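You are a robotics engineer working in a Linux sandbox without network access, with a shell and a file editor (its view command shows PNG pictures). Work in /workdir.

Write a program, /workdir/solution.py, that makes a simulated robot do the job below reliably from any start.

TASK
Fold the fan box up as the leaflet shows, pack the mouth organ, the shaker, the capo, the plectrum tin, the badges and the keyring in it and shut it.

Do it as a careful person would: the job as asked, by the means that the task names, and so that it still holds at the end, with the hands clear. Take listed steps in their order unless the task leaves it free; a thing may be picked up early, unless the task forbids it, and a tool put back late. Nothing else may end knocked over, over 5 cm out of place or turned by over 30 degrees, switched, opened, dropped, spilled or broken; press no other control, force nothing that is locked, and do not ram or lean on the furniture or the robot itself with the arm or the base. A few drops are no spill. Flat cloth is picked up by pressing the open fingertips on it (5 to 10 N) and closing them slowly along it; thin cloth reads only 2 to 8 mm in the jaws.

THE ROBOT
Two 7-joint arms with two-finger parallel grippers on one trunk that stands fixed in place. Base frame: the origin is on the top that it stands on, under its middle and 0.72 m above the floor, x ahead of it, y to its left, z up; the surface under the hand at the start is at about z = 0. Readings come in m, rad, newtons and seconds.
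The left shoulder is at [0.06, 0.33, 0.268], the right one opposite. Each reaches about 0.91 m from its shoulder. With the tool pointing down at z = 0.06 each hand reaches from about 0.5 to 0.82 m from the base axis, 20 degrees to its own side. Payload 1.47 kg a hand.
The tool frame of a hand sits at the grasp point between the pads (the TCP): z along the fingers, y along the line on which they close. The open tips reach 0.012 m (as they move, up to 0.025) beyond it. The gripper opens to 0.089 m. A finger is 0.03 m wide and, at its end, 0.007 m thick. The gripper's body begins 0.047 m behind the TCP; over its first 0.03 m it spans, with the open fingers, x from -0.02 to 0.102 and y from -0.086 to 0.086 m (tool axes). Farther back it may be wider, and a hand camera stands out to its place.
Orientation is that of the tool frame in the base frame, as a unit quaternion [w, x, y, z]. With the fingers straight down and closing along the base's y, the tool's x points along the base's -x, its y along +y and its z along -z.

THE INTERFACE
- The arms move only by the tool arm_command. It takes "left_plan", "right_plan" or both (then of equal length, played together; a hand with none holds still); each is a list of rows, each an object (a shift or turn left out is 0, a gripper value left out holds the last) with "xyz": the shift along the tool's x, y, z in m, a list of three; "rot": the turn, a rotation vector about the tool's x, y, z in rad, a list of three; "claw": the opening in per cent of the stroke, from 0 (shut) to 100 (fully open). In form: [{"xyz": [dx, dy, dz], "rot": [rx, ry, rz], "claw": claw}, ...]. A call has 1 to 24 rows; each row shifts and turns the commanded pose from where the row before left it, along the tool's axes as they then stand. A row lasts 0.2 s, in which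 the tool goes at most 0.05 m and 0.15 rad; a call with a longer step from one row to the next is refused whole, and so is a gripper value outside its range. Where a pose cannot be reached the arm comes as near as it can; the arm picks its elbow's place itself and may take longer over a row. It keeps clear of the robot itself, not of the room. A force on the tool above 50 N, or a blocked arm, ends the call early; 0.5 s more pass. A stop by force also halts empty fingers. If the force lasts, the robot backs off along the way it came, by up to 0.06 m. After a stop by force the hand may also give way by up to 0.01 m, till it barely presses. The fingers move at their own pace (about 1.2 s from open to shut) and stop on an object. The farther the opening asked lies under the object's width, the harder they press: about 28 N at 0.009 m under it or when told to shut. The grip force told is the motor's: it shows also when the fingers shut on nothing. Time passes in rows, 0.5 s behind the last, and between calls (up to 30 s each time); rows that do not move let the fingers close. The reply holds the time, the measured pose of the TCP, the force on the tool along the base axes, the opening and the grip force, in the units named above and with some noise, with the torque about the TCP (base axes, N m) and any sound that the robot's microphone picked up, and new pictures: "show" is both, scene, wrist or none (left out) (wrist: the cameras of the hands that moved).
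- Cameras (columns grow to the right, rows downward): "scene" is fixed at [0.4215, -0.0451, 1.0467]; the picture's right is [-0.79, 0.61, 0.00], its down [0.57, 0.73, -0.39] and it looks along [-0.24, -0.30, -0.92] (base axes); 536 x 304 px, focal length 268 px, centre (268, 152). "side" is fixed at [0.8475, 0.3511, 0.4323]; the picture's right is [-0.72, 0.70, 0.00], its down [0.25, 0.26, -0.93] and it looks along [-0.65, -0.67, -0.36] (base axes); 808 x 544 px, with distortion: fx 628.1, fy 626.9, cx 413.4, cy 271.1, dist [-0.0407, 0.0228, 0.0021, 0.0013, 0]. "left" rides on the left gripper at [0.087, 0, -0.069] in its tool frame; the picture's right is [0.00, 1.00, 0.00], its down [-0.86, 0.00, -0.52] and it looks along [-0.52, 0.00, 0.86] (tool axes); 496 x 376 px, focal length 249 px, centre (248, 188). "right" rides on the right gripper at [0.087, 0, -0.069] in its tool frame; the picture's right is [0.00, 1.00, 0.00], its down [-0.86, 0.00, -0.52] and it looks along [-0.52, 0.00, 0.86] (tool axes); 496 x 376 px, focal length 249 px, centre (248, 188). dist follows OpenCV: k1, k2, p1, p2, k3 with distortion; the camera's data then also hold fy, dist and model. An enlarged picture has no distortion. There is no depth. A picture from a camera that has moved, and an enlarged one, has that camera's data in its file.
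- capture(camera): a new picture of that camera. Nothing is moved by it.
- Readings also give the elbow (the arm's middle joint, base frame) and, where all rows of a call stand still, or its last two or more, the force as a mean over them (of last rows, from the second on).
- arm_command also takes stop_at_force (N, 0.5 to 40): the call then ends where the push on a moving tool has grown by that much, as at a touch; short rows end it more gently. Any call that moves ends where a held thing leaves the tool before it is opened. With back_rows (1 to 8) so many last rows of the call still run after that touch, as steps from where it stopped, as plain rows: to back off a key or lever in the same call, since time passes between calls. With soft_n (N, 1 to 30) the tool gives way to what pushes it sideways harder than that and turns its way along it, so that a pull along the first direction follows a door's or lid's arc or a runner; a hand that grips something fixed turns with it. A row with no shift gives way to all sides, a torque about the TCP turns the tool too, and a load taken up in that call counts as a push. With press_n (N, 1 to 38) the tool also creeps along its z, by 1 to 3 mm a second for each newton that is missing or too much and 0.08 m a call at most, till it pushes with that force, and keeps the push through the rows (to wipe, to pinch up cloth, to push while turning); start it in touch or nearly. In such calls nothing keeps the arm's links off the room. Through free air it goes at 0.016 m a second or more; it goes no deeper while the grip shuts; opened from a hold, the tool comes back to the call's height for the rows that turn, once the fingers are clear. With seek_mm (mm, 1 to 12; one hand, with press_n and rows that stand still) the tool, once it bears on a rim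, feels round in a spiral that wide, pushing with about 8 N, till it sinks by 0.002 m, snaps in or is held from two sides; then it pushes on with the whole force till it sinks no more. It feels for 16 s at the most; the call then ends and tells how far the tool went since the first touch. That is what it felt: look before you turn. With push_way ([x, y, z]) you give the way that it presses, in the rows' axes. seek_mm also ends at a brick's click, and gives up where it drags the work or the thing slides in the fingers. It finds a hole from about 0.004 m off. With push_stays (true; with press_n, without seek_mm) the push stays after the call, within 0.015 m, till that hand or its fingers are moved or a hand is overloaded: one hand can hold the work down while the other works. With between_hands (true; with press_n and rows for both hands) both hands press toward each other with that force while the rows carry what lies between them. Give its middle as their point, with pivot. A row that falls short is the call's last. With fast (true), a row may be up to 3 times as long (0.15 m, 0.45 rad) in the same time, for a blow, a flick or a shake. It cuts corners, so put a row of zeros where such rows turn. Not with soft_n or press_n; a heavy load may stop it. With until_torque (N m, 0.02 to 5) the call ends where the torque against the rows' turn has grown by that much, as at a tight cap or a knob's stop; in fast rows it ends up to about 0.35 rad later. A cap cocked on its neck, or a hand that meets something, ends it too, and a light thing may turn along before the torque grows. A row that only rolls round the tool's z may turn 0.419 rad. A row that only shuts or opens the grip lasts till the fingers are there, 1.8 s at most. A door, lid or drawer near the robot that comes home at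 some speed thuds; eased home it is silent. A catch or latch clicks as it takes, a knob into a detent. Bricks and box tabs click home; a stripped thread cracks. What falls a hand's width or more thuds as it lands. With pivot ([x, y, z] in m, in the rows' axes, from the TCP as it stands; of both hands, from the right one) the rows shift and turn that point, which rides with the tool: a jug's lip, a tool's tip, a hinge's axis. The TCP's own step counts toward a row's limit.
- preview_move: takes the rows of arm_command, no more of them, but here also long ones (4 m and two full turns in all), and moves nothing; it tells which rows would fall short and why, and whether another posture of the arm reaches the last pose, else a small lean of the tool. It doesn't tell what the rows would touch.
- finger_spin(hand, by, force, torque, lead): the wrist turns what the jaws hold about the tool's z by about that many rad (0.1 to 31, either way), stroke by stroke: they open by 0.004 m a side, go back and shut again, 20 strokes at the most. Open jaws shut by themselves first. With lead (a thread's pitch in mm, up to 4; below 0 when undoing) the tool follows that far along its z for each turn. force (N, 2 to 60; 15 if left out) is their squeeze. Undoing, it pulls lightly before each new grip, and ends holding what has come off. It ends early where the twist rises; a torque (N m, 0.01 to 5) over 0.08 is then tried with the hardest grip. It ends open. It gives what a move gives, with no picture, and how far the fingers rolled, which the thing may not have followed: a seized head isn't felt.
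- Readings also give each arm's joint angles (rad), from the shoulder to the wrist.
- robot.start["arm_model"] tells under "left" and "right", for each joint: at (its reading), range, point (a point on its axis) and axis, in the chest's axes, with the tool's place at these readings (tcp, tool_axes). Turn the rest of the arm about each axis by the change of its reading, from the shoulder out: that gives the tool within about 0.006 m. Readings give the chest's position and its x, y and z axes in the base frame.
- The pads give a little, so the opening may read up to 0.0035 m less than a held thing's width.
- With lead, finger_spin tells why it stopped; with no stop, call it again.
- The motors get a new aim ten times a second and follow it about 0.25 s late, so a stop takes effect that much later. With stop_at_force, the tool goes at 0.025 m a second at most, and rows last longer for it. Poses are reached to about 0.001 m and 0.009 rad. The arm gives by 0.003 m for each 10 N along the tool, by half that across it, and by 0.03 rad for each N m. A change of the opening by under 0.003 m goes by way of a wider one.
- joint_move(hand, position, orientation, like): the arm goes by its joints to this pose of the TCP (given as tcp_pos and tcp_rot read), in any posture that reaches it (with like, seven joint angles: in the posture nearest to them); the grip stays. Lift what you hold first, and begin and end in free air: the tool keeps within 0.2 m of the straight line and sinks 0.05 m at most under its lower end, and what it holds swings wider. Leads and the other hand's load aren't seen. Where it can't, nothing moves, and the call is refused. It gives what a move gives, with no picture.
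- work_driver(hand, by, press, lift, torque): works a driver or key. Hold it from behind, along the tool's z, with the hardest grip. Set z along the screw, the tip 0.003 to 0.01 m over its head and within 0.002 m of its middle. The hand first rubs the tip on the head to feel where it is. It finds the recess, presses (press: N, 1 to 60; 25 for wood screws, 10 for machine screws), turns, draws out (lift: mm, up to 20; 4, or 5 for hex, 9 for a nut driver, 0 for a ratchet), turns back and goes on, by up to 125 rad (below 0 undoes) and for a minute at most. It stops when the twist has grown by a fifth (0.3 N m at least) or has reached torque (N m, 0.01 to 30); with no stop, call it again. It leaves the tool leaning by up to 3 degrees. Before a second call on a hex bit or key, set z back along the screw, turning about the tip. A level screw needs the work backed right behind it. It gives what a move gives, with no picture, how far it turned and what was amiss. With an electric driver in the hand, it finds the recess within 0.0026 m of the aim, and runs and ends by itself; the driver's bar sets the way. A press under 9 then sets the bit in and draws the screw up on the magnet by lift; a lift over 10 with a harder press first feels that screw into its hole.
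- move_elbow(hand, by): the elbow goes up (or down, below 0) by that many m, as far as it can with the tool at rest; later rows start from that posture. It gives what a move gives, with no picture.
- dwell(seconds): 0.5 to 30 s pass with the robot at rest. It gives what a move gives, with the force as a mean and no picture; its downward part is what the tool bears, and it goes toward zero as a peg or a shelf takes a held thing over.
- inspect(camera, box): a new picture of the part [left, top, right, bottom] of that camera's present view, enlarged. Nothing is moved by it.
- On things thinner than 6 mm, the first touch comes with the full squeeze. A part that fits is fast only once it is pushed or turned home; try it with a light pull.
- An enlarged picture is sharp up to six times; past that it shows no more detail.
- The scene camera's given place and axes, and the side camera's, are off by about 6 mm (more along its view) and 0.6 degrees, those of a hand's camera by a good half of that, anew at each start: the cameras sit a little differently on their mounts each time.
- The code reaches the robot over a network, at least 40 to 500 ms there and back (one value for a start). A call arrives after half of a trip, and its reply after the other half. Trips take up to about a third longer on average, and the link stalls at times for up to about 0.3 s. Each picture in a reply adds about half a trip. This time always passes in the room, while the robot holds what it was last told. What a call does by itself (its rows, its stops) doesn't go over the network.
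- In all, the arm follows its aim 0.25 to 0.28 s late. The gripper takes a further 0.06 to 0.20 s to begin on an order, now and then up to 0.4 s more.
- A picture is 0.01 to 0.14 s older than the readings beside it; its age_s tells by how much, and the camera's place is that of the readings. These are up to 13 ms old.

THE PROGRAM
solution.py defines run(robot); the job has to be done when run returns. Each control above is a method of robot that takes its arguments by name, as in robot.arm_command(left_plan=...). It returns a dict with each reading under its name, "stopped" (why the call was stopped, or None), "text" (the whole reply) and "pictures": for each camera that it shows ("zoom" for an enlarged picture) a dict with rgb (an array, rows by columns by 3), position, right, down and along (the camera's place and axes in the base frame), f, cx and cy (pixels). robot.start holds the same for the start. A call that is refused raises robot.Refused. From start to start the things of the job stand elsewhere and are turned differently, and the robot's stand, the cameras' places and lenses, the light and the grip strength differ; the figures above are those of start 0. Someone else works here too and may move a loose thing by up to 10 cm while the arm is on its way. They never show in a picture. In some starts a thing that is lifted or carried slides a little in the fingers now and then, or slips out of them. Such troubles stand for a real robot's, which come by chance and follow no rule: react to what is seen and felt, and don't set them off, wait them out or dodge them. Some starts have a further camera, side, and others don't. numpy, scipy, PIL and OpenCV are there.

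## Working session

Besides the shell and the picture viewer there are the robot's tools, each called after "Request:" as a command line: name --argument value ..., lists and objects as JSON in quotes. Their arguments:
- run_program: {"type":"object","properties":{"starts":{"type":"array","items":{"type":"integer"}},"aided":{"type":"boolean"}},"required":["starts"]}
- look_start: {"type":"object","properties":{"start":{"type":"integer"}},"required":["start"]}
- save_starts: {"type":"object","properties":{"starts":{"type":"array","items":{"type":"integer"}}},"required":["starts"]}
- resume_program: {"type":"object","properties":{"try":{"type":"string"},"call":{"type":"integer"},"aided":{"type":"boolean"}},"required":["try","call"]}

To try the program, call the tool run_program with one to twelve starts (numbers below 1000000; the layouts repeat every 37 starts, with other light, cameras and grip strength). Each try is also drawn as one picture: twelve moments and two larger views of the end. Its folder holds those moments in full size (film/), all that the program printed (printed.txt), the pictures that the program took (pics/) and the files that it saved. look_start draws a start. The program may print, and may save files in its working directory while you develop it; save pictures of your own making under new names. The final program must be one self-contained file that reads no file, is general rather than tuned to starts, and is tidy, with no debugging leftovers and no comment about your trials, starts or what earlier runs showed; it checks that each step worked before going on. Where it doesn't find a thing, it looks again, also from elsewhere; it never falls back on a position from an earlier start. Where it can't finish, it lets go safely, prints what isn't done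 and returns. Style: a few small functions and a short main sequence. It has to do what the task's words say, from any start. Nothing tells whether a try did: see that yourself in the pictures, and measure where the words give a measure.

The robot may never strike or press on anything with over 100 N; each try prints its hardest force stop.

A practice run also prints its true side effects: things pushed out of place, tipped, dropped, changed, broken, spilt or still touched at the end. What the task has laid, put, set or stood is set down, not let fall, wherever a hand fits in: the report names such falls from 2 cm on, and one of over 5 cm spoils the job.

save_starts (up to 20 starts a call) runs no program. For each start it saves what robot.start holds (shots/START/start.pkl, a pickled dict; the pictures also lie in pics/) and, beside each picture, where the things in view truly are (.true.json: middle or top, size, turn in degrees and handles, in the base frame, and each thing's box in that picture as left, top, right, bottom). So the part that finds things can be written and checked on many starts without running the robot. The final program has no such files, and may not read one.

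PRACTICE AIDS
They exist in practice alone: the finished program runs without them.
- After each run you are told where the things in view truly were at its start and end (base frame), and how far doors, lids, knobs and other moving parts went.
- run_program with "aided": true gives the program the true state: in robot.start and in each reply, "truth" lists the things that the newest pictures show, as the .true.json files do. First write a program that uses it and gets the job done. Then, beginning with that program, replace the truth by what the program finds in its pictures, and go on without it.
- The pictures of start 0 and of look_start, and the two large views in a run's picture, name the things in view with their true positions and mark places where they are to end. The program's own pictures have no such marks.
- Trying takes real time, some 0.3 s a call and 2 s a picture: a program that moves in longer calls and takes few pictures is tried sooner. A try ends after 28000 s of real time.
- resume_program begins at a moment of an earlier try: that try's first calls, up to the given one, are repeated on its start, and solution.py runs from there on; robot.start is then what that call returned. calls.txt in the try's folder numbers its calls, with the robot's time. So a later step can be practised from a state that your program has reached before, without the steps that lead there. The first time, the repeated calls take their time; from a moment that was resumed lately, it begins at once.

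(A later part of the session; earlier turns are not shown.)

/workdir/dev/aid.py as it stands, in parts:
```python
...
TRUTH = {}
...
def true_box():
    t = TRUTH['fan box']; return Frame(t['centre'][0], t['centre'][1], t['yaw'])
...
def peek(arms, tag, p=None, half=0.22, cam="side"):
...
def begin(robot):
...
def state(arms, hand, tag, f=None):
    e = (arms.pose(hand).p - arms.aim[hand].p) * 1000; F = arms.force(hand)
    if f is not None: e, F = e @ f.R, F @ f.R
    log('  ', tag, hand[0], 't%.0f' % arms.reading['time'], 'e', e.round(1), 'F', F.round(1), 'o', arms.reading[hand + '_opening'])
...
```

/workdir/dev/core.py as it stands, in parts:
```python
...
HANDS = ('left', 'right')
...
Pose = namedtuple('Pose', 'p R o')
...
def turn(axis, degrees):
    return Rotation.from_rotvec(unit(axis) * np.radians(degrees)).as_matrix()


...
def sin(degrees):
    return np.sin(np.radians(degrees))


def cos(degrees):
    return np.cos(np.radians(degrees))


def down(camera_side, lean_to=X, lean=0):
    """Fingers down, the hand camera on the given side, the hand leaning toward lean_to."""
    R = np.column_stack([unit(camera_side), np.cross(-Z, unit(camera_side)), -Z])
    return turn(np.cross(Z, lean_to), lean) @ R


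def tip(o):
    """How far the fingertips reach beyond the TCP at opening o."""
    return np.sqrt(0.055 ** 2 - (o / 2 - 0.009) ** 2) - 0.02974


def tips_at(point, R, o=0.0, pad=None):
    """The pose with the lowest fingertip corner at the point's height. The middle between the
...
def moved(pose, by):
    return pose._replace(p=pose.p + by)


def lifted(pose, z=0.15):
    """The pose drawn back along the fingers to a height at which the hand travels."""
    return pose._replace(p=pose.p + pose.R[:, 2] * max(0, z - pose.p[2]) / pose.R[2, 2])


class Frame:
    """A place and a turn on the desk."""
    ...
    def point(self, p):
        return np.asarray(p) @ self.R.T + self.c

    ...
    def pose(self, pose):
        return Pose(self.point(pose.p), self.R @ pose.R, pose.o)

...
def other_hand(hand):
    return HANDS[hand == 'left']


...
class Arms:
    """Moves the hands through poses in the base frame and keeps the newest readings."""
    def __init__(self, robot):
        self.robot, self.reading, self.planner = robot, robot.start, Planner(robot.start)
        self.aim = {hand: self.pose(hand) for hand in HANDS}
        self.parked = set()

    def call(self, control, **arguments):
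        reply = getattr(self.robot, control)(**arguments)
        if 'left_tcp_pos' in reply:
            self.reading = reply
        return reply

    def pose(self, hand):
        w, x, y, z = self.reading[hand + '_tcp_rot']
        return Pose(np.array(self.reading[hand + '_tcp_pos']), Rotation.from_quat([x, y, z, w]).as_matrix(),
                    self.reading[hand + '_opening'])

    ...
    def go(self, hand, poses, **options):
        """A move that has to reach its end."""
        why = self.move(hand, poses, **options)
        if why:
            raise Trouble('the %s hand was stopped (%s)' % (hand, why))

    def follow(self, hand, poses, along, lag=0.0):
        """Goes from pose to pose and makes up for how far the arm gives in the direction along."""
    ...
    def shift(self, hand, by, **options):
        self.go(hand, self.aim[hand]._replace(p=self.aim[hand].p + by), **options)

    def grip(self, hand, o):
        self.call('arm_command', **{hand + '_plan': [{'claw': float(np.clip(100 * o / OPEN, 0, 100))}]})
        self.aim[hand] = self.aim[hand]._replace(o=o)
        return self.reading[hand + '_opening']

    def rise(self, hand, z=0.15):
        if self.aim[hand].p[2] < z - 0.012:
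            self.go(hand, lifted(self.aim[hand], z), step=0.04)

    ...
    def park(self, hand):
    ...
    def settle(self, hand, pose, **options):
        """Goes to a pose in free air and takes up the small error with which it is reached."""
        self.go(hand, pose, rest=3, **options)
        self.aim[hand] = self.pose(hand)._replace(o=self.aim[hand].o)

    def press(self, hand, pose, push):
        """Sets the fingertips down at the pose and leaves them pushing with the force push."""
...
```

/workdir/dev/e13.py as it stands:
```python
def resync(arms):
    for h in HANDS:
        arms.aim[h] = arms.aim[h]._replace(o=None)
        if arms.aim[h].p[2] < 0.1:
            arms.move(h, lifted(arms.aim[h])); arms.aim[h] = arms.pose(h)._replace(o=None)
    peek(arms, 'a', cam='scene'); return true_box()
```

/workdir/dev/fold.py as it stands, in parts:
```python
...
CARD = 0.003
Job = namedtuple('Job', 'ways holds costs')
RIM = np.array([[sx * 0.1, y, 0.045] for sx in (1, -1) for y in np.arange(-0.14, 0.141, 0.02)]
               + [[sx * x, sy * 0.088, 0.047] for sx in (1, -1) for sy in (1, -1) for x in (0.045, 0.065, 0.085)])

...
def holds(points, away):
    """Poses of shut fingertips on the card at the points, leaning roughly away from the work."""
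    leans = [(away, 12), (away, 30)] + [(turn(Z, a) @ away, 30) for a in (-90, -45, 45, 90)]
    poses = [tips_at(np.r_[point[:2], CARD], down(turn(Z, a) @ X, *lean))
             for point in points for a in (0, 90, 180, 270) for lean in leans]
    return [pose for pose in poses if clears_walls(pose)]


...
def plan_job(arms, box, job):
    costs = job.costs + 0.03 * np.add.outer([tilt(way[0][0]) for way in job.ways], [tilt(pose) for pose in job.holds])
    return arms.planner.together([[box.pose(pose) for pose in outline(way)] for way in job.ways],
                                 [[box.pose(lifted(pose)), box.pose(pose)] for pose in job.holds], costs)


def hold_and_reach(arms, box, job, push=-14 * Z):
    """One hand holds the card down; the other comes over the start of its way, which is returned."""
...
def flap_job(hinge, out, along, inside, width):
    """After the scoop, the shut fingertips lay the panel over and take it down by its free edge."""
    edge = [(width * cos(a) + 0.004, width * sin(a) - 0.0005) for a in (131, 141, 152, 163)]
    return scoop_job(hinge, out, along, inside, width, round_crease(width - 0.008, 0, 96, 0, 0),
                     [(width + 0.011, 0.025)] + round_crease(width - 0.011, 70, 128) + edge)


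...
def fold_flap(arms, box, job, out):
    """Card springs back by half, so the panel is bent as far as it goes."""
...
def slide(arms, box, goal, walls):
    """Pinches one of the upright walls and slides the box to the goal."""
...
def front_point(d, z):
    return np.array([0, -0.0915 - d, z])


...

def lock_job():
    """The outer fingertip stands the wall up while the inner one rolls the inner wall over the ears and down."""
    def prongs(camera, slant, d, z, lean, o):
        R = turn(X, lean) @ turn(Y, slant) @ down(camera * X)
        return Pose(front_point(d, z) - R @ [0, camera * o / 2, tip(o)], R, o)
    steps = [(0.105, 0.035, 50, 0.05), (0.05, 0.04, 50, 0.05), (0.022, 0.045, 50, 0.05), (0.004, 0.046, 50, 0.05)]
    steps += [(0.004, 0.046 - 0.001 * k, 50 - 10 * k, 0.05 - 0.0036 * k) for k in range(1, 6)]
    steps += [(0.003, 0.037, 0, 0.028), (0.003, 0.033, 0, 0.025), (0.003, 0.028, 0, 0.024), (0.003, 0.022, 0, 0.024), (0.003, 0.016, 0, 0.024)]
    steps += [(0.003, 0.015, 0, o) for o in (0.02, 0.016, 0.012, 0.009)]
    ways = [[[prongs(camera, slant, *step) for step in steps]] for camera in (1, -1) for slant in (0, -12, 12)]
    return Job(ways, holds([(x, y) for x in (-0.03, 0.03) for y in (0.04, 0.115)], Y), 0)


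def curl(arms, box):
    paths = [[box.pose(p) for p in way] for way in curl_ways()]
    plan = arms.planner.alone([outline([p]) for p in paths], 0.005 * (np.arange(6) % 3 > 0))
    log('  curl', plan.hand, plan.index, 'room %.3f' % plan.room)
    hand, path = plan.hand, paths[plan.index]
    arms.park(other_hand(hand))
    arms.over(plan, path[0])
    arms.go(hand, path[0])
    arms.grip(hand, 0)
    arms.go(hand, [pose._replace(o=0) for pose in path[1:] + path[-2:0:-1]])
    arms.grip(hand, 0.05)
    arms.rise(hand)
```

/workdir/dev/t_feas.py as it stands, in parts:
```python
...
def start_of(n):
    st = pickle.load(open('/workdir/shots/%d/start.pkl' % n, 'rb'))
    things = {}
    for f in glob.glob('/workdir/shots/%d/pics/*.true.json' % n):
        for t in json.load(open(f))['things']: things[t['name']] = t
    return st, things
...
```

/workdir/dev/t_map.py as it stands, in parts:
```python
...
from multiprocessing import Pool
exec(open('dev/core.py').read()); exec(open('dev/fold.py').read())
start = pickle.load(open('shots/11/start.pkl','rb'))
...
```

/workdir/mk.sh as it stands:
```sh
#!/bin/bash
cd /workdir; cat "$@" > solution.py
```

View /workdir/pics/m.png

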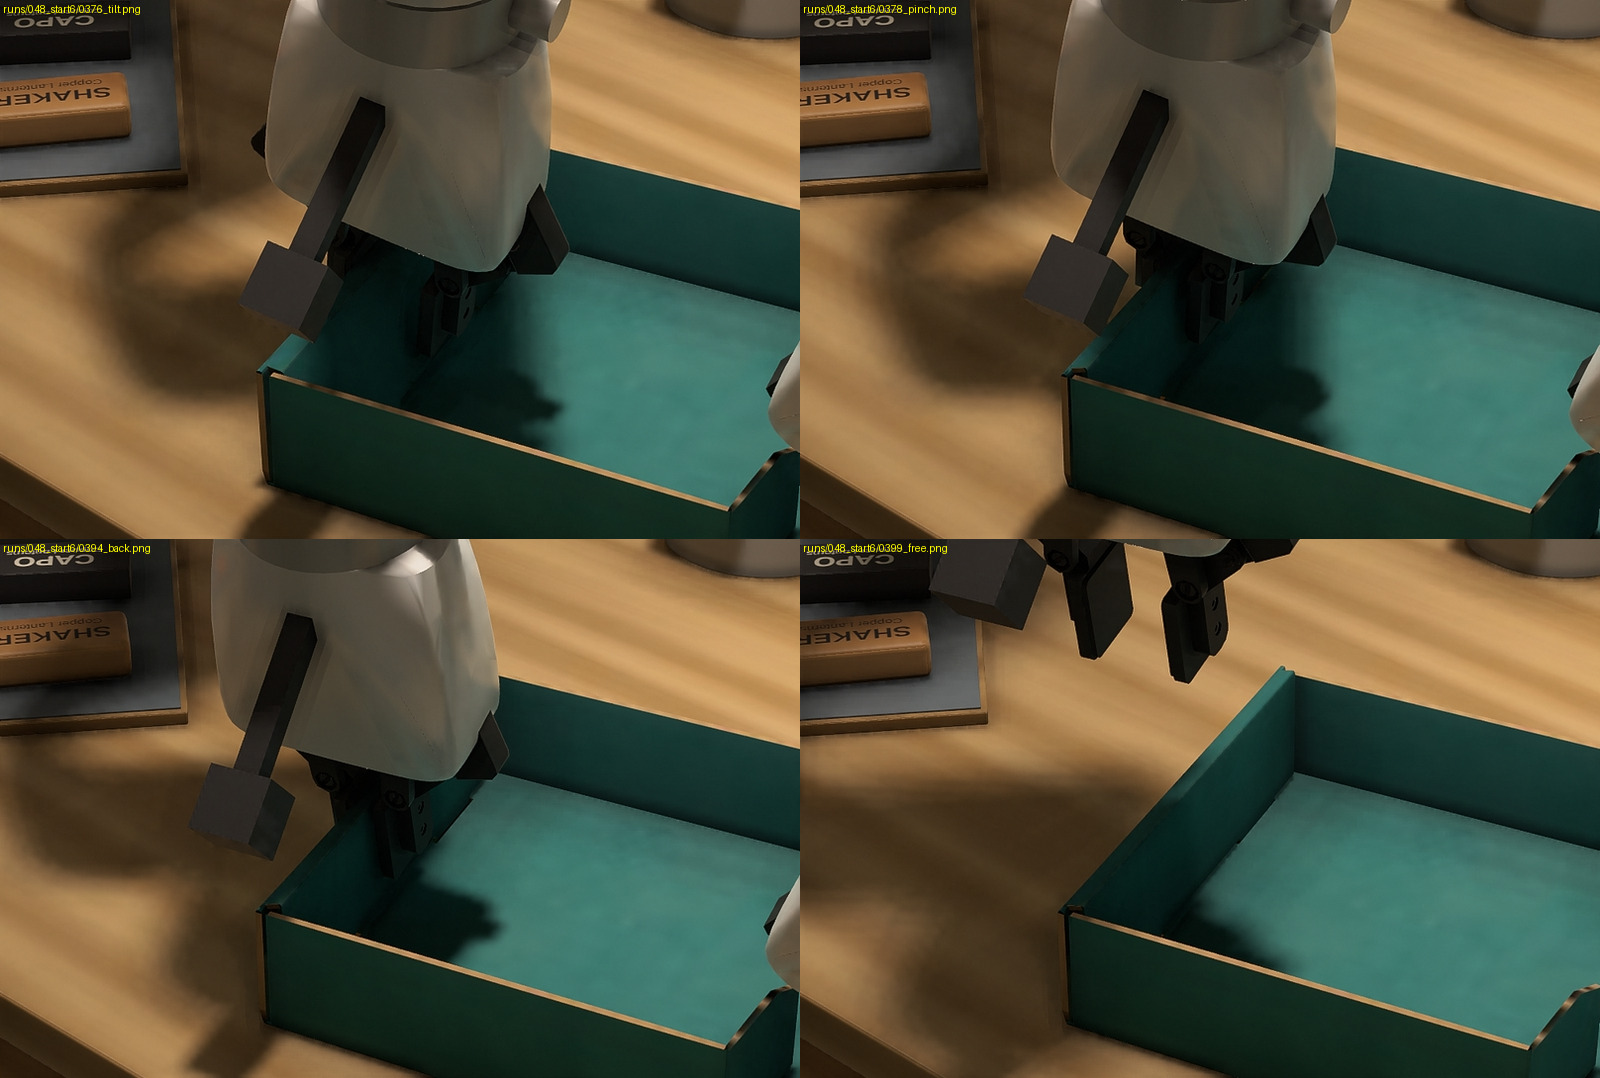

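Request:
resume_program --try "runs/045_start6" --call 182 --aided true

```text
start 6: the program ran to its end; ended at 403 s after 48 calls; force stops 0; side effects: none; picture: runs/049_start6/film.png
truly, at the start (base frame, m): fan box middle [0.312, 0.184, 0.002], turned 51.0 degrees; mouth organ middle [0.229, -0.286, 0.019], turned -41.0 degrees; fan box inside top [0.311, 0.185, 0.003], turned 51.0 degrees; shaker middle [0.339, -0.169, 0.018], turned -40.0 degrees; capo middle [0.284, -0.228, 0.017], turned -45.0 degrees; plectrum tin middle [0.31, -0.361, 0.016], turned -46.0 degrees; badges middle [0.419, -0.244, 0.017], turned -43.0 degrees; keyring middle [0.364, -0.303, 0.018], turned -39.0 degrees; fan box left front ear middle [0.325, 0.015, 0.002], turned to -0.0 degrees (shut 90.0, open 0.0); fan box inner wall middle [0.447, 0.073, 0.002], turned to 0.0 degrees (shut 90.0, open 0.0); fan box wall top middle [0.425, 0.091, 0.002], turned to -0.0 degrees (shut 90.0, open 0.0); fan box front wall middle [0.403, 0.109, 0.002], turned to -0.0 degrees (shut 90.0, open 0.0); fan box left side middle [0.234, 0.09, 0.002], turned to 0.0 degrees (shut 90.0, open 0.0); gift board middle [0.317, -0.258, 0.004], turned -43.0 degrees; lead tester power switch middle [0.025, -0.578, 0.122], turned to -0.0 degrees (shut 0.0, open 50.0); fan box right front ear middle [0.48, 0.203, 0.002], turned to -0.0 degrees (shut 90.0, open 0.0)
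truly, at the end (base frame, m): fan box middle [0.344, 0.149, 0.002], turned 14.0 degrees; mouth organ middle [0.229, -0.286, 0.019], turned -41.0 degrees; fan box inside top [0.343, 0.151, 0.003], turned 14.0 degrees; shaker middle [0.339, -0.169, 0.018], turned -40.0 degrees; capo middle [0.284, -0.228, 0.017], turned -45.0 degrees; plectrum tin middle [0.31, -0.361, 0.016], turned -46.0 degrees; badges middle [0.419, -0.244, 0.017], turned -43.0 degrees; keyring middle [0.364, -0.303, 0.018], turned -39.0 degrees; fan box wall top middle [0.365, 0.064, 0.053], turned to 81.9 degrees (shut 90.0, open 0.0); fan box inner wall middle [0.364, 0.067, 0.028], turned to 97.2 degrees (shut 90.0, open 0.0); fan box front wall middle [0.366, 0.06, 0.027], turned to 89.5 degrees (shut 90.0, open 0.0); fan box right front ear middle [0.43, 0.08, 0.027], turned to 89.6 degrees (shut 90.0, open 0.0); fan box left front ear middle [0.3, 0.047, 0.027], turned to 89.6 degrees (shut 90.0, open 0.0); fan box right back ear middle [0.387, 0.255, 0.027], turned to 82.8 degrees (shut 90.0, open 0.0); fan box right lid wing middle [0.395, 0.402, 0.002], turned to 0.1 degrees (shut 90.0, open 0.0); fan box right side middle [0.437, 0.173, 0.027], turned to 90.2 degrees (shut 90.0, open 0.0)
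truly, parts that move: fan box left front ear turns from 90 (shut) to 0 (open) degrees: -0 at the start, -0 to 90.1 on the way, 89.6 at the end; fan box inner wall turns from 90 (shut) to 0 (open) degrees: 0 at the start, 0 to 111.3 on the way, 97.2 at the end; fan box wall top turns from 90 (shut) to 0 (open) degrees: -0 at the start, -0 to 97.6 on the way, 81.9 at the end; fan box front wall turns from 90 (shut) to 0 (open) degrees: -0 at the start, -0 to 90.5 on the way, 89.5 at the end; fan box left side turns from 90 (shut) to 0 (open) degrees: 0 at the start, 0 to 89.9 on the way, 89.9 at the end; lead tester power switch turns from 0 (shut) to 50 (open) degrees: -0 at the start, -0 to -0 on the way, -0 at the end; fan box right front ear turns from 90 (shut) to 0 (open) degrees: -0 at the start, -0 to 90.1 on the way, 89.6 at the end; fan box left back ear turns from 90 (shut) to 0 (open) degrees: 81.9 at the start, 81.8 to 81.9 on the way, 81.8 at the end
g left the tool; the commanded pose is now the measured one
  stop right stopped in row 1 (right hand): the held thing left the tool; the commanded pose is now the measured one
   low r t376 e [0.1 0.3 0.7] F [0.7 1.6 3.6] o 0.0248
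   low [0.342, 0.142] 14.0 fw=89 iw=61 lbe=82 lfe=90 rbe=83 rfe=90 wt=97
   tilt r t379 e [ 0.4 -0.5 -0.7] F [-0.3 -0.7  0.8] o 0.0317
   tilt [0.342, 0.142] 14.0 fw=89 iw=62 lbe=82 lfe=90 rbe=83 rfe=90 wt=97
   pinch r t381 e [ 2.1 -0.5  2.4] F [-0.5 -1.7  3.2] o 0.0137
   pinch [0.343, 0.149] 14.0 bw=0 fw=90 iw=111 lbe=82 lfe=90 rbe=83 rfe=90 wt=69
time: 380.8
left_tcp_pos: [0.3501, 0.2735, 0.0309]
left_tcp_rot: [0.203, 0.959, 0.118, -0.158]
left_wrist_force: [-0.3, 0.2, 1.5]
left_mean force: [-0.24, 0.63, 1.51]
left_ft_torque: [0.03, -0.04, 0.0]
left_opening: 0.0
left_finger_force: 22.6
left_joint angles: [-0.141, 0.087, 0.082, 2.616, 0.576, 0.838, -0.29]
left_elbow: [0.139, 0.3352, 0.5554]
right_tcp_pos: [0.369, 0.0661, 0.0443]
right_tcp_rot: [0.088, 0.985, 0.116, -0.091]
right_wrist_force: [0.9, -3.4, 5.8]
right_mean force: [-0.05, -1.8, 3.24]
right_ft_torque: [0.87, 0.49, 0.13]
right_opening: 0.0137
right_finger_force: 27.9
right_joint angles: [0.859, 0.539, 0.054, 1.826, -0.024, 1.03, 0.689]
right_elbow: [0.1877, -0.182, 0.4953]
right joints allow a turn about the tool's z of: [2.967, -4.363]
chest position: [0.0001, -0.0, 0.268]
chest axes: [[1.0, 0.0, 0.0001], [0.0, 1.0, 0.0001], [-0.0001, -0.0001, 1.0]]
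   open r t383 e [ 2.2 -0.1  2.8] F [-0.4 -0.7  1. ] o 0.0306
   open [0.343, 0.149] 14.0 fw=90 iw=102 lbe=82 lfe=90 rbe=83 rfe=90 wt=77
   seat r t389 e [-1.2 -0.8 -0.3] F [0.2 0.6 1.6] o 0.0
   seat [0.343, 0.149] 14.0 fw=90 iw=99 lbe=82 lfe=90 rbe=83 rfe=90 wt=80
  SOUND t391 heard: click, click
   seat r t391 e [-0.3  0.1  1.2] F [-1.6 -0.8  4.4] o 0.0
   seat [0.343, 0.149] 14.0 fw=90 iw=98 lbe=82 lfe=90 rbe=83 rfe=90 wt=81
   seat r t393 e [-0.3  0.1  2.9] F [-3.6 -1.   9.2] o 0.0
   seat [0.343, 0.149] 14.0 fw=90 iw=98 lbe=82 lfe=90 rbe=83 rfe=90 wt=81
   seat r t395 e [-0.4  0.9  5.1] F [-5.1 -2.2 12.6] o 0.0
   seat [0.343, 0.149] 14.0 fw=90 iw=98 lbe=82 lfe=90 rbe=83 rfe=90 wt=81
   seat r t397 e [-0.3  0.9  7.1] F [-7.1 -2.9 16.9] o 0.0
   seat [0.343, 0.149] 14.0 fw=90 iw=98 lbe=82 lfe=90 rbe=83 rfe=90 wt=81
   seat r t399 e [0.  1.1 8.9] F [-8.4 -3.7 20.5] o 0.0
   seat [0.343, 0.149] 14.0 fw=90 iw=98 lbe=82 lfe=90 rbe=83 rfe=90 wt=82
   free [0.344, 0.149] 14.0 fw=90 iw=97 lfe=90 rbe=83 rfe=90 rs=90 wt=82
```

```bash
cd /workdir
python - <<'E'
s=open('dev/fold.py').read()
a=s.index('def lock_job'); b=s.index('def curl(arms')
s=s[:a]+'''def lock_job():
    """The outer fingertip stands the wall up while the inner one rolls the inner wall over the ears and down."""
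    def prongs(camera, slant, d, z, lean, o):
        R = turn(X, lean) @ turn(Y, slant) @ down(camera * X)
        return Pose(front_point(d, z) - R @ [0, camera * o / 2, tip(o)], R, o)
    reach = [(0.105, 0.035, 50, 0.05), (0.05, 0.04, 50, 0.05), (0.022, 0.045, 50, 0.05)]
    roll = [(0.004, 0.046 - 0.001 * k, 50 - 10 * k, 0.05 - 0.0036 * k) for k in range(6)]
    roll += [(0.003, z, 0, o) for z, o in ((0.037, 0.028), (0.033, 0.025), (0.028, 0.024), (0.022, 0.024), (0.016, 0.024))]
    pinch = [(0.009, 0.02, -10, 0.03), (0.009, 0.02, -10, 0.014)]
    ways = [[[prongs(camera, slant, *step) for step in steps] for steps in (reach, roll, pinch)]
            for camera in (1, -1) for slant in (0, -12, 12)]
    return Job(ways, holds([(x, y) for x in (-0.03, 0.03) for y in (0.04, 0.115)], Y), 0)


def lock(arms, box):
    """Rolls the front over the ears, pinches the inner wall home and presses the rim till the tabs click."""
    hand, (reach, roll, pinch) = hold_and_reach(arms, box, lock_job())
    arms.heard.clear()
    arms.go(hand, reach)
    arms.follow(hand, roll, box.R @ Y)
    arms.go(hand, pinch[0])
    arms.rise(other_hand(hand))
    arms.go(hand, [Pose((pinch[0].p + pinch[1].p) / 2, pinch[1].R, 0.02), pinch[1]], rest=2)
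    arms.grip(hand, 0)
    state(arms, hand, 'pinch', box); peek(arms, 'pinch', box.c)
    arms.grip(hand, 0.03)
    rim = Pose(box.point([0, -0.086, 0.055]) - pinch[1].R[:, 2] * tip(0), pinch[1].R, 0)
    arms.go(hand, lifted(pinch[1], 0.1)._replace(o=0.03))
    arms.grip(hand, 0)
    arms.press(hand, rim, -14 * Z)
    state(arms, hand, 'rim', box); peek(arms, 'rim', box.c)
    arms.rise(hand)
    return arms.heard.count('click') >= 2


def wing_job(sx):
    return flap_job((sx * 0.0925, 0.245), sx * X, (-0.03, 0, 0.03), (0.085, 0.115), 0.0425)


def tuck_job():
    return flap_job((0, 0.3156), Y, (-0.03, 0, 0.03), (0.115, 0.14), 0.0425)


'''+s[b:]
s=s.replace("""               + [[sx * x, sy * 0.088, 0.047] for sx""","""               + [[sx * 0.0925, y, 0.04] for sx in (1, -1) for y in np.arange(0.18, 0.31, 0.02)]
               + [[sx * x, sy * 0.088, 0.047] for sx""")
open('dev/fold.py','w').write(s)
s=open('dev/core.py').read()
s=s.replace("self.parked = set()","self.parked, self.heard = set(), []")
s=s.replace("""            self.reading = reply
        return reply""","""            self.reading = reply
        self.heard += re.findall(r'\\w+', ' '.join(re.findall(r'heard: (.*)', reply['text'])))
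        return reply""")
open('dev/core.py','w').write(s)
E
cat dev/t_feas.py dev/t_map.py
```

```text
import pickle, json, glob, types
exec(open('/workdir/solution.py').read())
def start_of(n):
    st = pickle.load(open('/workdir/shots/%d/start.pkl' % n, 'rb'))
    things = {}
    for f in glob.glob('/workdir/shots/%d/pics/*.true.json' % n):
        for t in json.load(open(f))['things']: things[t['name']] = t
    return st, things
if __name__ == '__main__':
  for n in range(20):
    st, th = start_of(n); arms = Arms(types.SimpleNamespace(start=st)); t = th.get('fan box')
    if not t: print(n, 'none'); continue
    box = Frame(*t['centre'][:2], t['yaw'])
    print(n, box, 'side' in st['pictures'], ['%.3f' % plan_job(arms, box, side_job(s))[0].room for s in (1, -1)])
import pickle, sys, time
from multiprocessing import Pool
exec(open('dev/core.py').read()); exec(open('dev/fold.py').read())
start = pickle.load(open('shots/11/start.pkl','rb'))
P = Planner(start)
def room(box, paths, poses):
    keys = np.linspace(0, len(paths[0]) - 1, 4).astype(int)
    w, h = P.together([[box.pose(p[k]) for k in keys] for p in paths], [[box.pose(p)] for p in poses])
    return w
def side(sx, ys=(0,)):
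    return [([scoop_path(np.array([sx*0.0965, y, 0]), sx*X, 0.051, 138, c, 0.05, sl) for c in (1,-1) for sl in (0,-25,25)], holds([(-sx*x, y) for x in (0.02,0.045)], -sx*X)) for y in ys]
def wing(sx):
    return [([scoop_path(np.array([sx*0.0925, y, 0]), sx*X, 0.044, 165, c, 0.05, sl) for c in (1,-1) for sl in (0,-25,25)], holds([(-sx*x, y) for x in (0.03,0.07)], -sx*X)) for y in (0.22,0.28)]
OPS = {'R': side(1, (-0.06,0.06)), 'L': side(-1, (-0.06,0.06)),
 'F': [([scoop_path(np.array([0,-0.0915, 0]), -Y, 0.106, 80, c) for c in (1,-1)], holds([(0, y) for y in (0.06,0.12)], Y))],
 'WR': wing(1), 'WL': wing(-1),
 'FL': [([scoop_path(np.array([0,0.3156, 0]), Y, 0.042, 165, c, 0.05, sl) for c in (1,-1) for sl in (0,-25,25)], holds([(0, y) for y in (0.2,0.16)], -Y))]}
def job(a):
    box = Frame(*a)
    return {k: max(room(box, *o).room for o in v) for k, v in OPS.items()}
if __name__ == '__main__':
    xs = np.arange(0.40, 0.19, -0.05); ys = np.arange(0.25, -0.31, -0.05)
    t=time.time(); job((0.3,0,0)); print(time.time()-t)
    for yaw in map(float, sys.argv[1:]):
        with Pool(2) as p: r = p.map(job, [(x, y, yaw) for x in xs for y in ys])
        print('yaw', yaw, ' y:', ys.round(2))
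        for row in (list(OPS)[:3], list(OPS)[3:]):
            print('     ' + '|'.join(k.center(48) for k in row))
            for i, x in enumerate(xs):
                print('%.2f ' % x + '|'.join(''.join('%4d' % (1000*r[i*len(ys)+j][k]) if r[i*len(ys)+j][k] > -0.01 else '   .' for j in range(len(ys))) for k in row))
```

```bash
cd /workdir && ./mk.sh dev/core.py dev/aid.py dev/fold.py && cat > dev/t_p2.py <<'E'
exec(open('/workdir/dev/t_feas.py').read().split("if __name__")[0])
import time
st, th = start_of(6); arms = Arms(types.SimpleNamespace(start=st))
jobs = [wing_job(1), wing_job(-1), tuck_job()]
for b in [(0.344,0.149,14),(0.32,0.10,0),(0.30,0.08,-10),(0.28,0.08,-20),(0.33,0.03,0),(0.3,0.1,-30)]:
    t=time.time(); box=Frame(*b); r=[plan_job(arms, box, j)[0] for j in jobs]
    print(b, ['%s %.3f'%(p.hand[0],p.room) for p in r], '%.1fs'%(time.time()-t))
E
python dev/t_p2.py
```

```text
(0.344, 0.149, 14) ['l 0.020', 'r -0.023', 'l 0.053'] 1.8s
(0.32, 0.1, 0) ['r 0.020', 'r -0.020', 'l 0.047'] 1.8s
(0.3, 0.08, -10) ['r 0.022', 'l -0.017', 'l 0.038'] 1.9s
(0.28, 0.08, -20) ['r 0.036', 'l 0.028', 'l 0.038'] 2.3s
(0.33, 0.03, 0) ['l 0.034', 'r 0.017', 'l 0.034'] 2.0s
(0.3, 0.1, -30) ['r 0.036', 'l 0.036', 'l 0.038'] 1.8s
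```

```bash
cd /workdir && cat > dev/e23.py <<'E'
def look(arms, box, tag):
    peek(arms, tag, box.point([0, 0.12, 0]), 0.3)
    if 'fan box' not in TRUTH: peek(arms, tag, cam='scene')
    return true_box()
def run(robot):
    arms = begin(robot); box = resync(arms)
    goal = Frame(0.29, 0.09, -25); slide(arms, box, goal, [((0, -0.0883), -Y)]); box = look(arms, goal, 'slid')
    for sx in (1, -1):
        fold_flap(arms, box, wing_job(sx), sx * X); box = look(arms, box, 'wing')
    fold_flap(arms, box, tuck_job(), Y)
    for h in HANDS: arms.park(h)
    box = look(arms, box, 'flap')
E
./mk.sh dev/core.py dev/aid.py dev/fold.py dev/e13.py dev/e23.py; tail -1 runs/049_start6/calls.txt
```

```text
230 403.1 s inspect
```

Request:
resume_program --try "runs/049_start6" --call 230 --aided true

```text
start 6: the program ran to its end; ended at 610 s after 117 calls; force stops 0; side effects: none; picture: runs/050_start6/film.png
truly, at the start (base frame, m): fan box middle [0.312, 0.184, 0.002], turned 51.0 degrees; mouth organ middle [0.229, -0.286, 0.019], turned -41.0 degrees; fan box inside top [0.311, 0.185, 0.003], turned 51.0 degrees; shaker middle [0.339, -0.169, 0.018], turned -40.0 degrees; capo middle [0.284, -0.228, 0.017], turned -45.0 degrees; plectrum tin middle [0.31, -0.361, 0.016], turned -46.0 degrees; badges middle [0.419, -0.244, 0.017], turned -43.0 degrees; keyring middle [0.364, -0.303, 0.018], turned -39.0 degrees; fan box left front ear middle [0.325, 0.015, 0.002], turned to -0.0 degrees (shut 90.0, open 0.0); fan box inner wall middle [0.447, 0.073, 0.002], turned to 0.0 degrees (shut 90.0, open 0.0); fan box wall top middle [0.425, 0.091, 0.002], turned to -0.0 degrees (shut 90.0, open 0.0); fan box front wall middle [0.403, 0.109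, 0.002], turned to -0.0 degrees (shut 90.0, open 0.0); fan box left side middle [0.234, 0.09, 0.002], turned to 0.0 degrees (shut 90.0, open 0.0); gift board middle [0.317, -0.258, 0.004], turned -43.0 degrees; lead tester power switch middle [0.025, -0.578, 0.122], turned to -0.0 degrees (shut 0.0, open 50.0); fan box right front ear middle [0.48, 0.203, 0.002], turned to -0.0 degrees (shut 90.0, open 0.0)
truly, at the end (base frame, m): fan box middle [0.283, 0.071, 0.002], turned -25.0 degrees; mouth organ middle [0.229, -0.286, 0.019], turned -41.0 degrees; fan box inside top [0.283, 0.073, 0.003], turned -25.0 degrees; shaker middle [0.339, -0.169, 0.018], turned -40.0 degrees; capo middle [0.284, -0.228, 0.017], turned -45.0 degrees; plectrum tin middle [0.31, -0.361, 0.016], turned -46.0 degrees; badges middle [0.419, -0.244, 0.017], turned -43.0 degrees; keyring middle [0.364, -0.303, 0.018], turned -39.0 degrees; fan box lid flap middle [0.416, 0.353, 0.022], turned to 100.7 degrees (shut 90.0, open 0.0); fan box left lid wing middle [0.303, 0.319, 0.021], turned to 101.6 degrees (shut 90.0, open 0.0); fan box lid middle [0.381, 0.279, 0.002], turned to 0.0 degrees (shut 90.0, open 0.0); gift board middle [0.317, -0.258, 0.004], turned -43.0 degrees; fan box right lid wing middle [0.462, 0.244, 0.021], turned to 101.0 degrees (shut 90.0, open 0.0); lead tester power switch middle [0.025, -0.578, 0.122], turned to -0.0 degrees (shut 0.0, open 50.0); fan box left back ear middle [0.26, 0.184, 0.027], turned to 81.7 degrees (shut 90.0, open 0.0); fan box back wall middle [0.333, 0.177, 0.002], turned to -0.1 degrees (shut 90.0, open 0.0)
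truly, parts that move: fan box left front ear turns from 90 (shut) to 0 (open) degrees: -0 at the start, -0 to 90.9 on the way, 89.6 at the end; fan box inner wall turns from 90 (shut) to 0 (open) degrees: 0 at the start, 0 to 106.7 on the way, 94.3 at the end; fan box wall top turns from 90 (shut) to 0 (open) degrees: -0 at the start, -0 to 97.6 on the way, 84.9 at the end; fan box front wall turns from 90 (shut) to 0 (open) degrees: -0 at the start, -0 to 90.6 on the way, 89.5 at the end; fan box left side turns from 90 (shut) to 0 (open) degrees: 0 at the start, 0 to 90.2 on the way, 90.2 at the end; lead tester power switch turns from 0 (shut) to 50 (open) degrees: -0 at the start, -0 to -0 on the way, -0 at the end; fan box right front ear turns from 90 (shut) to 0 (open) degrees: -0 at the start, -0 to 90.9 on the way, 89.6 at the end; fan box left back ear turns from 90 (shut) to 0 (open) degrees: 81.9 at the start, 81.7 to 81.9 on the way, 81.7 at the end
   a [0.342, 0.145] 14.0 fw=90 iw=94 lfe=90 rbe=83 rfe=90 rs=90 wt=85
  slide right 3 room 0.070
   slid [0.29, 0.089] -25.0 fw=90 iw=94 lbe=82 lfe=90 ls=90 rfe=90 rs=90 wt=85
  plan right 17 114 room 0.036
   pre r t453 e [14.8 -1.2  5.7] F [12.8 -2.   2.6] o 0.053
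   bent [0.287, 0.09] -25.0 lbe=82 rbe=83 rlw=97
   over r t479 e [-2.6  2.2  7.7] F [-1.7  0.6  6.3] o 0.0
   over [0.287, 0.09] -25.0 lbe=82 rbe=83 rlw=172
   wing [0.287, 0.09] -25.0 lbe=82 rbe=83 rlw=101
  plan left 5 24 room 0.036
   pre l t513 e [-6.3  0.  -1.8] F [-15.2   3.    1. ] o 0.0531
   bent [0.289, 0.089] -25.0 lbe=82 llw=93 rbe=83 rlw=101
   over l t538 e [2.1 2.7 6.9] F [ 0.9 -4.5 21.9] o 0.0002
   over [0.289, 0.09] -25.0 lbe=82 llw=172 rbe=83 rlw=101
   wing [0.289, 0.09] -25.0 lbe=82 llw=102 rbe=83 rlw=101
  plan left 6 69 room 0.038
   pre l t574 e [2.1 9.6 4.4] F [-2.8 13.5  4.7] o 0.0528
   bent [0.283, 0.078] -25.0 lbe=82 llw=102 lf=87 rbe=83 rlw=101 rs=90
   over l t600 e [3.  1.2 5.4] F [ 0.7 -3.6 13.1] o 0.0
   over [0.283, 0.079] -25.0 lbe=82 llw=102 lf=172 rbe=83 rlw=101 rs=90
   flap [0.283, 0.071] -25.0 lbe=82 llw=102 lf=101 rlw=101
```

```bash
cd /workdir && tail -1 runs/050_start6/calls.txt
cat > dev/e24.py <<'E'
def on_lid(wall, lid, s, off=0.0):
    """The point s along the lid and off outside it."""
    a = np.cumsum([wall, lid, -90])
    y, z = np.array([0.051, s, off]) @ np.column_stack([cos(a), sin(a)])
    return np.array([0, 0.0915 + y, CARD / 2 + z])
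def back_job():
    def way(camera, slant):
        R = turn(Y, slant) @ down(camera * X, Y, 6)
        at = lambda p: tips_at(p, R, 0.085, Y)
        start = [at(np.array([0, 0.328, z])) for z in (0.006, 0)]
        rise = [at(on_lid(a, 0, 0.1745) - Y * 0.005 * max(0, 1 - a / 45) - Z * (0.0015 + 0.012 * sin(a))) for a in np.arange(0, 89, 8)]
        over = [at(on_lid(88, a, 0.16, 0.0015)) for a in np.arange(8, 70, 8)]
        return [start, rise, over]
    return Job([way(c, s) for c in (1, -1) for s in (0, -25, 25)], holds([(x, 0.03) for x in (-0.03, 0.03)], -Y), 0)
def run(robot):
    arms = begin(robot); box = resync(arms); F = box.point([0, 0.1, 0.08])
    job = back_job(); full = job
    job = job._replace(ways=[w[:2] for w in job.ways])
    work, hold = plan_job(arms, box, job)
    hand, ((hover, desk), rise) = hold_and_reach(arms, box, job, -16 * Z)
    over = [box.pose(p) for p in full.ways[work.index][2]]
    def show(tag): state(arms, hand, tag, box); peek(arms, tag, F, 0.3)
    arms.settle(hand, hover); arms.go(hand, moved(desk, -0.001 * Z), step=0.002, rest=2); arms.go(hand, moved(rise[0], -0.001 * Z), step=0.004, rest=2); show('edge')
    for k in range(1, len(rise), 2):
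        arms.go(hand, rise[k:k + 2], step=0.012, rest=2); show('rise')
        if k == 5: arms.park(other_hand(hand))
    for p in over:
        arms.go(hand, p, step=0.012, rest=2); show('over')
    arms.go(hand, over[::-1] + rise[:3:-1]); arms.shift(hand, box.R @ [0, 0.05, 0]); show('free')
E
./mk.sh dev/core.py dev/aid.py dev/fold.py dev/e13.py dev/e24.py
```

```text
347 609.6 s inspect
```

Request:
resume_program --try "runs/050_start6" --call 347 --aided true

```text
start 6: the program ran to its end; ended at 679 s after 47 calls; force stops 0; side effects: none; picture: runs/051_start6/film.png
truly, at the start (base frame, m): fan box middle [0.312, 0.184, 0.002], turned 51.0 degrees; mouth organ middle [0.229, -0.286, 0.019], turned -41.0 degrees; fan box inside top [0.311, 0.185, 0.003], turned 51.0 degrees; shaker middle [0.339, -0.169, 0.018], turned -40.0 degrees; capo middle [0.284, -0.228, 0.017], turned -45.0 degrees; plectrum tin middle [0.31, -0.361, 0.016], turned -46.0 degrees; badges middle [0.419, -0.244, 0.017], turned -43.0 degrees; keyring middle [0.364, -0.303, 0.018], turned -39.0 degrees; fan box left front ear middle [0.325, 0.015, 0.002], turned to -0.0 degrees (shut 90.0, open 0.0); fan box inner wall middle [0.447, 0.073, 0.002], turned to 0.0 degrees (shut 90.0, open 0.0); fan box wall top middle [0.425, 0.091, 0.002], turned to -0.0 degrees (shut 90.0, open 0.0); fan box front wall middle [0.403, 0.109, 0.002], turned to -0.0 degrees (shut 90.0, open 0.0); fan box left side middle [0.234, 0.09, 0.002], turned to 0.0 degrees (shut 90.0, open 0.0); gift board middle [0.317, -0.258, 0.004], turned -43.0 degrees; lead tester power switch middle [0.025, -0.578, 0.122], turned to -0.0 degrees (shut 0.0, open 50.0); fan box right front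 ear middle [0.48, 0.203, 0.002], turned to -0.0 degrees (shut 90.0, open 0.0)
truly, at the end (base frame, m): fan box middle [0.282, 0.069, 0.002], turned -25.0 degrees; mouth organ middle [0.229, -0.286, 0.019], turned -41.0 degrees; fan box inside top [0.282, 0.07, 0.003], turned -25.0 degrees; shaker middle [0.339, -0.169, 0.018], turned -40.0 degrees; capo middle [0.284, -0.228, 0.017], turned -45.0 degrees; plectrum tin middle [0.31, -0.361, 0.016], turned -46.0 degrees; badges middle [0.419, -0.244, 0.017], turned -43.0 degrees; keyring middle [0.364, -0.303, 0.018], turned -39.0 degrees; fan box lid flap middle [0.426, 0.372, 0.007], turned to 15.4 degrees (shut 90.0, open 0.0); fan box lid middle [0.38, 0.275, 0.002], turned to -0.0 degrees (shut 90.0, open 0.0); fan box left lid wing middle [0.302, 0.316, 0.021], turned to 101.6 degrees (shut 90.0, open 0.0); fan box right lid wing middle [0.461, 0.241, 0.021], turned to 101.3 degrees (shut 90.0, open 0.0); fan box back wall middle [0.332, 0.174, 0.002], turned to 0.0 degrees (shut 90.0, open 0.0); fan box left back ear middle [0.26, 0.181, 0.027], turned to 81.7 degrees (shut 90.0, open 0.0); fan box right back ear middle [0.383, 0.122, 0.027], turned to 82.8 degrees (shut 90.0, open 0.0); fan box left side middle [0.195, 0.11, 0.027], turned to 90.1 degrees (shut 90.0, open 0.0)
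truly, parts that move: fan box left front ear turns from 90 (shut) to 0 (open) degrees: -0 at the start, -0 to 89.6 on the way, 89.6 at the end; fan box inner wall turns from 90 (shut) to 0 (open) degrees: 0 at the start, 0 to 95.5 on the way, 94.2 at the end; fan box wall top turns from 90 (shut) to 0 (open) degrees: -0 at the start, -0 to 85.1 on the way, 84.9 at the end; fan box front wall turns from 90 (shut) to 0 (open) degrees: -0 at the start, -0 to 89.6 on the way, 89.5 at the end; fan box left side turns from 90 (shut) to 0 (open) degrees: 0 at the start, 0 to 90.2 on the way, 90.1 at the end; lead tester power switch turns from 0 (shut) to 50 (open) degrees: -0 at the start, -0 to -0 on the way, -0 at the end; fan box right front ear turns from 90 (shut) to 0 (open) degrees: -0 at the start, -0 to 89.6 on the way, 89.6 at the end; fan box right back ear turns from 90 (shut) to 0 (open) degrees: 82.9 at the start, 82.8 to 82.9 on the way, 82.8 at the end
   a [0.282, 0.07] -25.0 lbe=82 llw=102 lf=43 rlw=101
  plan left 0 21 room 0.046
   edge l t633 e [0.5 0.8 2.8] F [0.1 2.8 6.5] o 0.0865
   edge [0.282, 0.07] -25.0 iw=94 llw=102 lf=9 rbe=83 rlw=101 rs=90
   rise l t636 e [-1.3 -0.8 -0.8] F [0.1 0.  0.3] o 0.0853
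   rise [0.282, 0.07] -25.0 iw=94 llw=102 lf=15 rbe=83 rlw=101 rs=90
   rise l t639 e [-1.8  1.1 -1.4] F [-0.3 -0.1  0.1] o 0.0853
   rise [0.282, 0.071] -25.0 fw=90 iw=94 lbe=82 rbe=83 rfe=90 rs=90 wt=85
   rise l t642 e [-2.4  0.7  0.8] F [-0.  -0.1  0.5] o 0.0853
   rise [0.282, 0.071] -25.0 fw=90 iw=94 lbe=82 rbe=83 rfe=90 rs=90 wt=85
   rise l t649 e [-2.4  0.6  0.9] F [ 0.2 -0.1 -0.2] o 0.0853
   rise [0.282, 0.069] -25.0 lbe=82 llw=102 ls=90 rbe=83 rlw=101 rs=90
   rise l t652 e [-2.8  0.1  0.9] F [-0.2 -0.3 -0.1] o 0.0853
   rise [0.282, 0.069] -25.0 lbe=82 llw=102 ls=90 rbe=83 rs=90 wt=85
   rise l t654 e [-2.1 -0.2  1.4] F [-0.1  0.  -0.1] o 0.0853
   rise [0.282, 0.069] -25.0 fw=90 iw=94 lbe=82 ls=90 rbe=83 rs=90 wt=85
   over l t657 e [-2.7  0.3  2.2] F [-0.3 -0.7  0.2] o 0.0853
   over [0.282, 0.069] -25.0 fw=90 iw=94 lbe=82 ls=90 rbe=83 rs=90 wt=85
   over l t659 e [-2.4  0.1  0.7] F [ 0.2 -0.1 -0.3] o 0.0853
   over [0.282, 0.069] -25.0 fw=90 iw=94 lbe=82 lfe=90 ls=90 rbe=83 rs=90 wt=85
   over l t661 e [-2.3 -0.3  2. ] F [-0.  -0.2 -0.2] o 0.0853
   over [0.282, 0.069] -25.0 fw=90 iw=94 lbe=82 lfe=90 ls=90 rfe=90 rs=90 wt=85
   over l t663 e [-3.   0.   1.6] F [-0.2 -0.2  0.2] o 0.0853
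   over [0.282, 0.069] -25.0 fw=90 iw=94 lbe=82 lfe=90 ls=90 rfe=90 rs=90 wt=85
   over l t665 e [-2.6  1.   2.4] F [ 0.1 -0.4  0. ] o 0.0853
   over [0.282, 0.069] -25.0 fw=90 iw=94 lbe=82 lfe=90 ls=90 rfe=90 rs=90 wt=85
   over l t667 e [-3.2  1.2  2.8] F [0.2 0.  0. ] o 0.0853
   over [0.282, 0.069] -25.0 fw=90 iw=94 lbe=82 lfe=90 ls=90 rfe=90 rs=90 wt=85
   over l t669 e [-3.5 -0.8  2.7] F [ 0.1 -0.  -0.2] o 0.0853
   over [0.282, 0.069] -25.0 fw=90 iw=94 lbe=82 lfe=90 ls=90 rfe=90 rs=90 wt=85
   over l t672 e [-3.   0.2  2. ] F [-0.2 -0.3  0. ] o 0.0853
   over [0.282, 0.069] -25.0 fw=90 iw=94 lbe=82 lfe=90 ls=90 rfe=90 rs=90 wt=85
   free l t679 e [-2.   0.   0.7] F [0.1 0.8 0.5] o 0.0853
   free [0.282, 0.069] -25.0 lbe=82 llw=102 ls=90 lf=15 rbe=83 rlw=101
```

```bash
cd /workdir && python - <<'E'
s=open('dev/e24.py').read()
s=s.replace("start = [at(np.array([0, 0.328, z])) for z in (0.006, 0)]","start = [at(np.array([0, y, z])) for y, z in ((0.37, 0.014), (0.322, 0.014), (0.32, 0.001))]")
s=s.replace("hand, ((hover, desk), rise)","hand, (start, rise)")
s=s.replace("arms.settle(hand, hover); arms.go(hand, moved(desk, -0.001 * Z), step=0.002, rest=2);","arms.settle(hand, start[0]); arms.go(hand, start[1:], step=0.006, rest=2);")
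s=s.replace("if k == 5: arms.park","if k == 5 and TRUTH.get('fan box back wall', {}).get('now', 40) < 20: return\n        if k == 5: arms.park")
open('dev/e24.py','w').write(s)
E
./mk.sh dev/core.py dev/aid.py dev/fold.py dev/e13.py dev/e24.py
```

```text
(no output)
```

Request:
resume_program --try "runs/050_start6" --call 347 --aided true

```text
start 6: the program ran to its end; ended at 645 s after 20 calls; force stops 0; side effects: fan box is still touched; fan box flap is still touched; picture: runs/052_start6/film.png
truly, at the start (base frame, m): fan box middle [0.312, 0.184, 0.002], turned 51.0 degrees; mouth organ middle [0.229, -0.286, 0.019], turned -41.0 degrees; fan box inside top [0.311, 0.185, 0.003], turned 51.0 degrees; shaker middle [0.339, -0.169, 0.018], turned -40.0 degrees; capo middle [0.284, -0.228, 0.017], turned -45.0 degrees; plectrum tin middle [0.31, -0.361, 0.016], turned -46.0 degrees; badges middle [0.419, -0.244, 0.017], turned -43.0 degrees; keyring middle [0.364, -0.303, 0.018], turned -39.0 degrees; fan box left front ear middle [0.325, 0.015, 0.002], turned to -0.0 degrees (shut 90.0, open 0.0); fan box inner wall middle [0.447, 0.073, 0.002], turned to 0.0 degrees (shut 90.0, open 0.0); fan box wall top middle [0.425, 0.091, 0.002], turned to -0.0 degrees (shut 90.0, open 0.0); fan box front wall middle [0.403, 0.109, 0.002], turned to -0.0 degrees (shut 90.0, open 0.0); fan box left side middle [0.234, 0.09, 0.002], turned to 0.0 degrees (shut 90.0, open 0.0); gift board middle [0.317, -0.258, 0.004], turned -43.0 degrees; lead tester power switch middle [0.025, -0.578, 0.122], turned to -0.0 degrees (shut 0.0, open 50.0); fan box right front ear middle [0.48, 0.203, 0.002], turned to -0.0 degrees (shut 90.0, open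 0.0)
truly, at the end (base frame, m): fan box middle [0.282, 0.07, 0.002], turned -25.0 degrees; mouth organ middle [0.229, -0.286, 0.019], turned -41.0 degrees; fan box inside top [0.283, 0.071, 0.003], turned -25.0 degrees; shaker middle [0.339, -0.169, 0.018], turned -40.0 degrees; capo middle [0.284, -0.228, 0.017], turned -45.0 degrees; plectrum tin middle [0.31, -0.361, 0.016], turned -46.0 degrees; badges middle [0.419, -0.244, 0.017], turned -43.0 degrees; keyring middle [0.364, -0.303, 0.018], turned -39.0 degrees; fan box lid flap middle [0.385, 0.288, 0.175], turned to 48.0 degrees (shut 90.0, open 0.0); fan box right side middle [0.369, 0.028, 0.027], turned to 90.0 degrees (shut 90.0, open 0.0); fan box right back ear middle [0.383, 0.124, 0.027], turned to 82.8 degrees (shut 90.0, open 0.0); fan box lid middle [0.365, 0.244, 0.086], turned to 34.7 degrees (shut 90.0, open 0.0); fan box back wall middle [0.332, 0.175, 0.009], turned to 17.9 degrees (shut 90.0, open 0.0); fan box inner wall middle [0.246, -0.007, 0.028], turned to 94.2 degrees (shut 90.0, open 0.0); fan box wall top middle [0.244, -0.01, 0.053], turned to 84.9 degrees (shut 90.0, open 0.0); fan box left lid wing middle [0.279, 0.269, 0.1], turned to 101.6 degrees (shut 90.0, open 0.0)
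truly, parts that move: fan box left front ear turns from 90 (shut) to 0 (open) degrees: -0 at the start, -0 to 89.6 on the way, 89.6 at the end; fan box inner wall turns from 90 (shut) to 0 (open) degrees: 0 at the start, 0 to 94.2 on the way, 94.2 at the end; fan box wall top turns from 90 (shut) to 0 (open) degrees: -0 at the start, -0 to 84.9 on the way, 84.9 at the end; fan box front wall turns from 90 (shut) to 0 (open) degrees: -0 at the start, -0 to 89.5 on the way, 89.5 at the end; fan box left side turns from 90 (shut) to 0 (open) degrees: 0 at the start, 0 to 90.1 on the way, 90.1 at the end; lead tester power switch turns from 0 (shut) to 50 (open) degrees: -0 at the start, -0 to -0 on the way, -0 at the end; fan box right front ear turns from 90 (shut) to 0 (open) degrees: -0 at the start, -0 to -0 on the way, -0 at the end; fan box lid flap turns from 90 (shut) to 0 (open) degrees: 43.1 at the start, 43.1 to 83.8 on the way, 48 at the end
   a [0.282, 0.07] -25.0 lbe=82 llw=102 lf=43 rlw=101
  plan left 0 21 room 0.046
   edge l t635 e [-0.4  4.2  2.3] F [-0.7  7.7  1.2] o 0.0869
   edge [0.282, 0.07] -25.0 iw=94 llw=102 lf=84 rbe=83 rlw=101 rs=90
   rise l t638 e [-0.7  2.7  0.5] F [-1.6  5.2  1. ] o 0.0864
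   rise [0.282, 0.07] -25.0 bw=7 iw=94 llw=102 l=10 lf=66 rbe=83 rlw=101 rs=90
   rise l t641 e [-0.9  2.5 -1. ] F [-0.8  2.8  0.9] o 0.0861
   rise [0.282, 0.07] -25.0 bw=14 iw=94 llw=102 l=21 lf=50 rbe=83 rlw=101 rs=90
   rise l t644 e [-0.7  1.9  1.4] F [0.6 1.  0.6] o 0.0854
   rise [0.282, 0.07] -25.0 bw=18 iw=94 llw=102 l=35 lf=48 rbe=83 rs=90 wt=85
```

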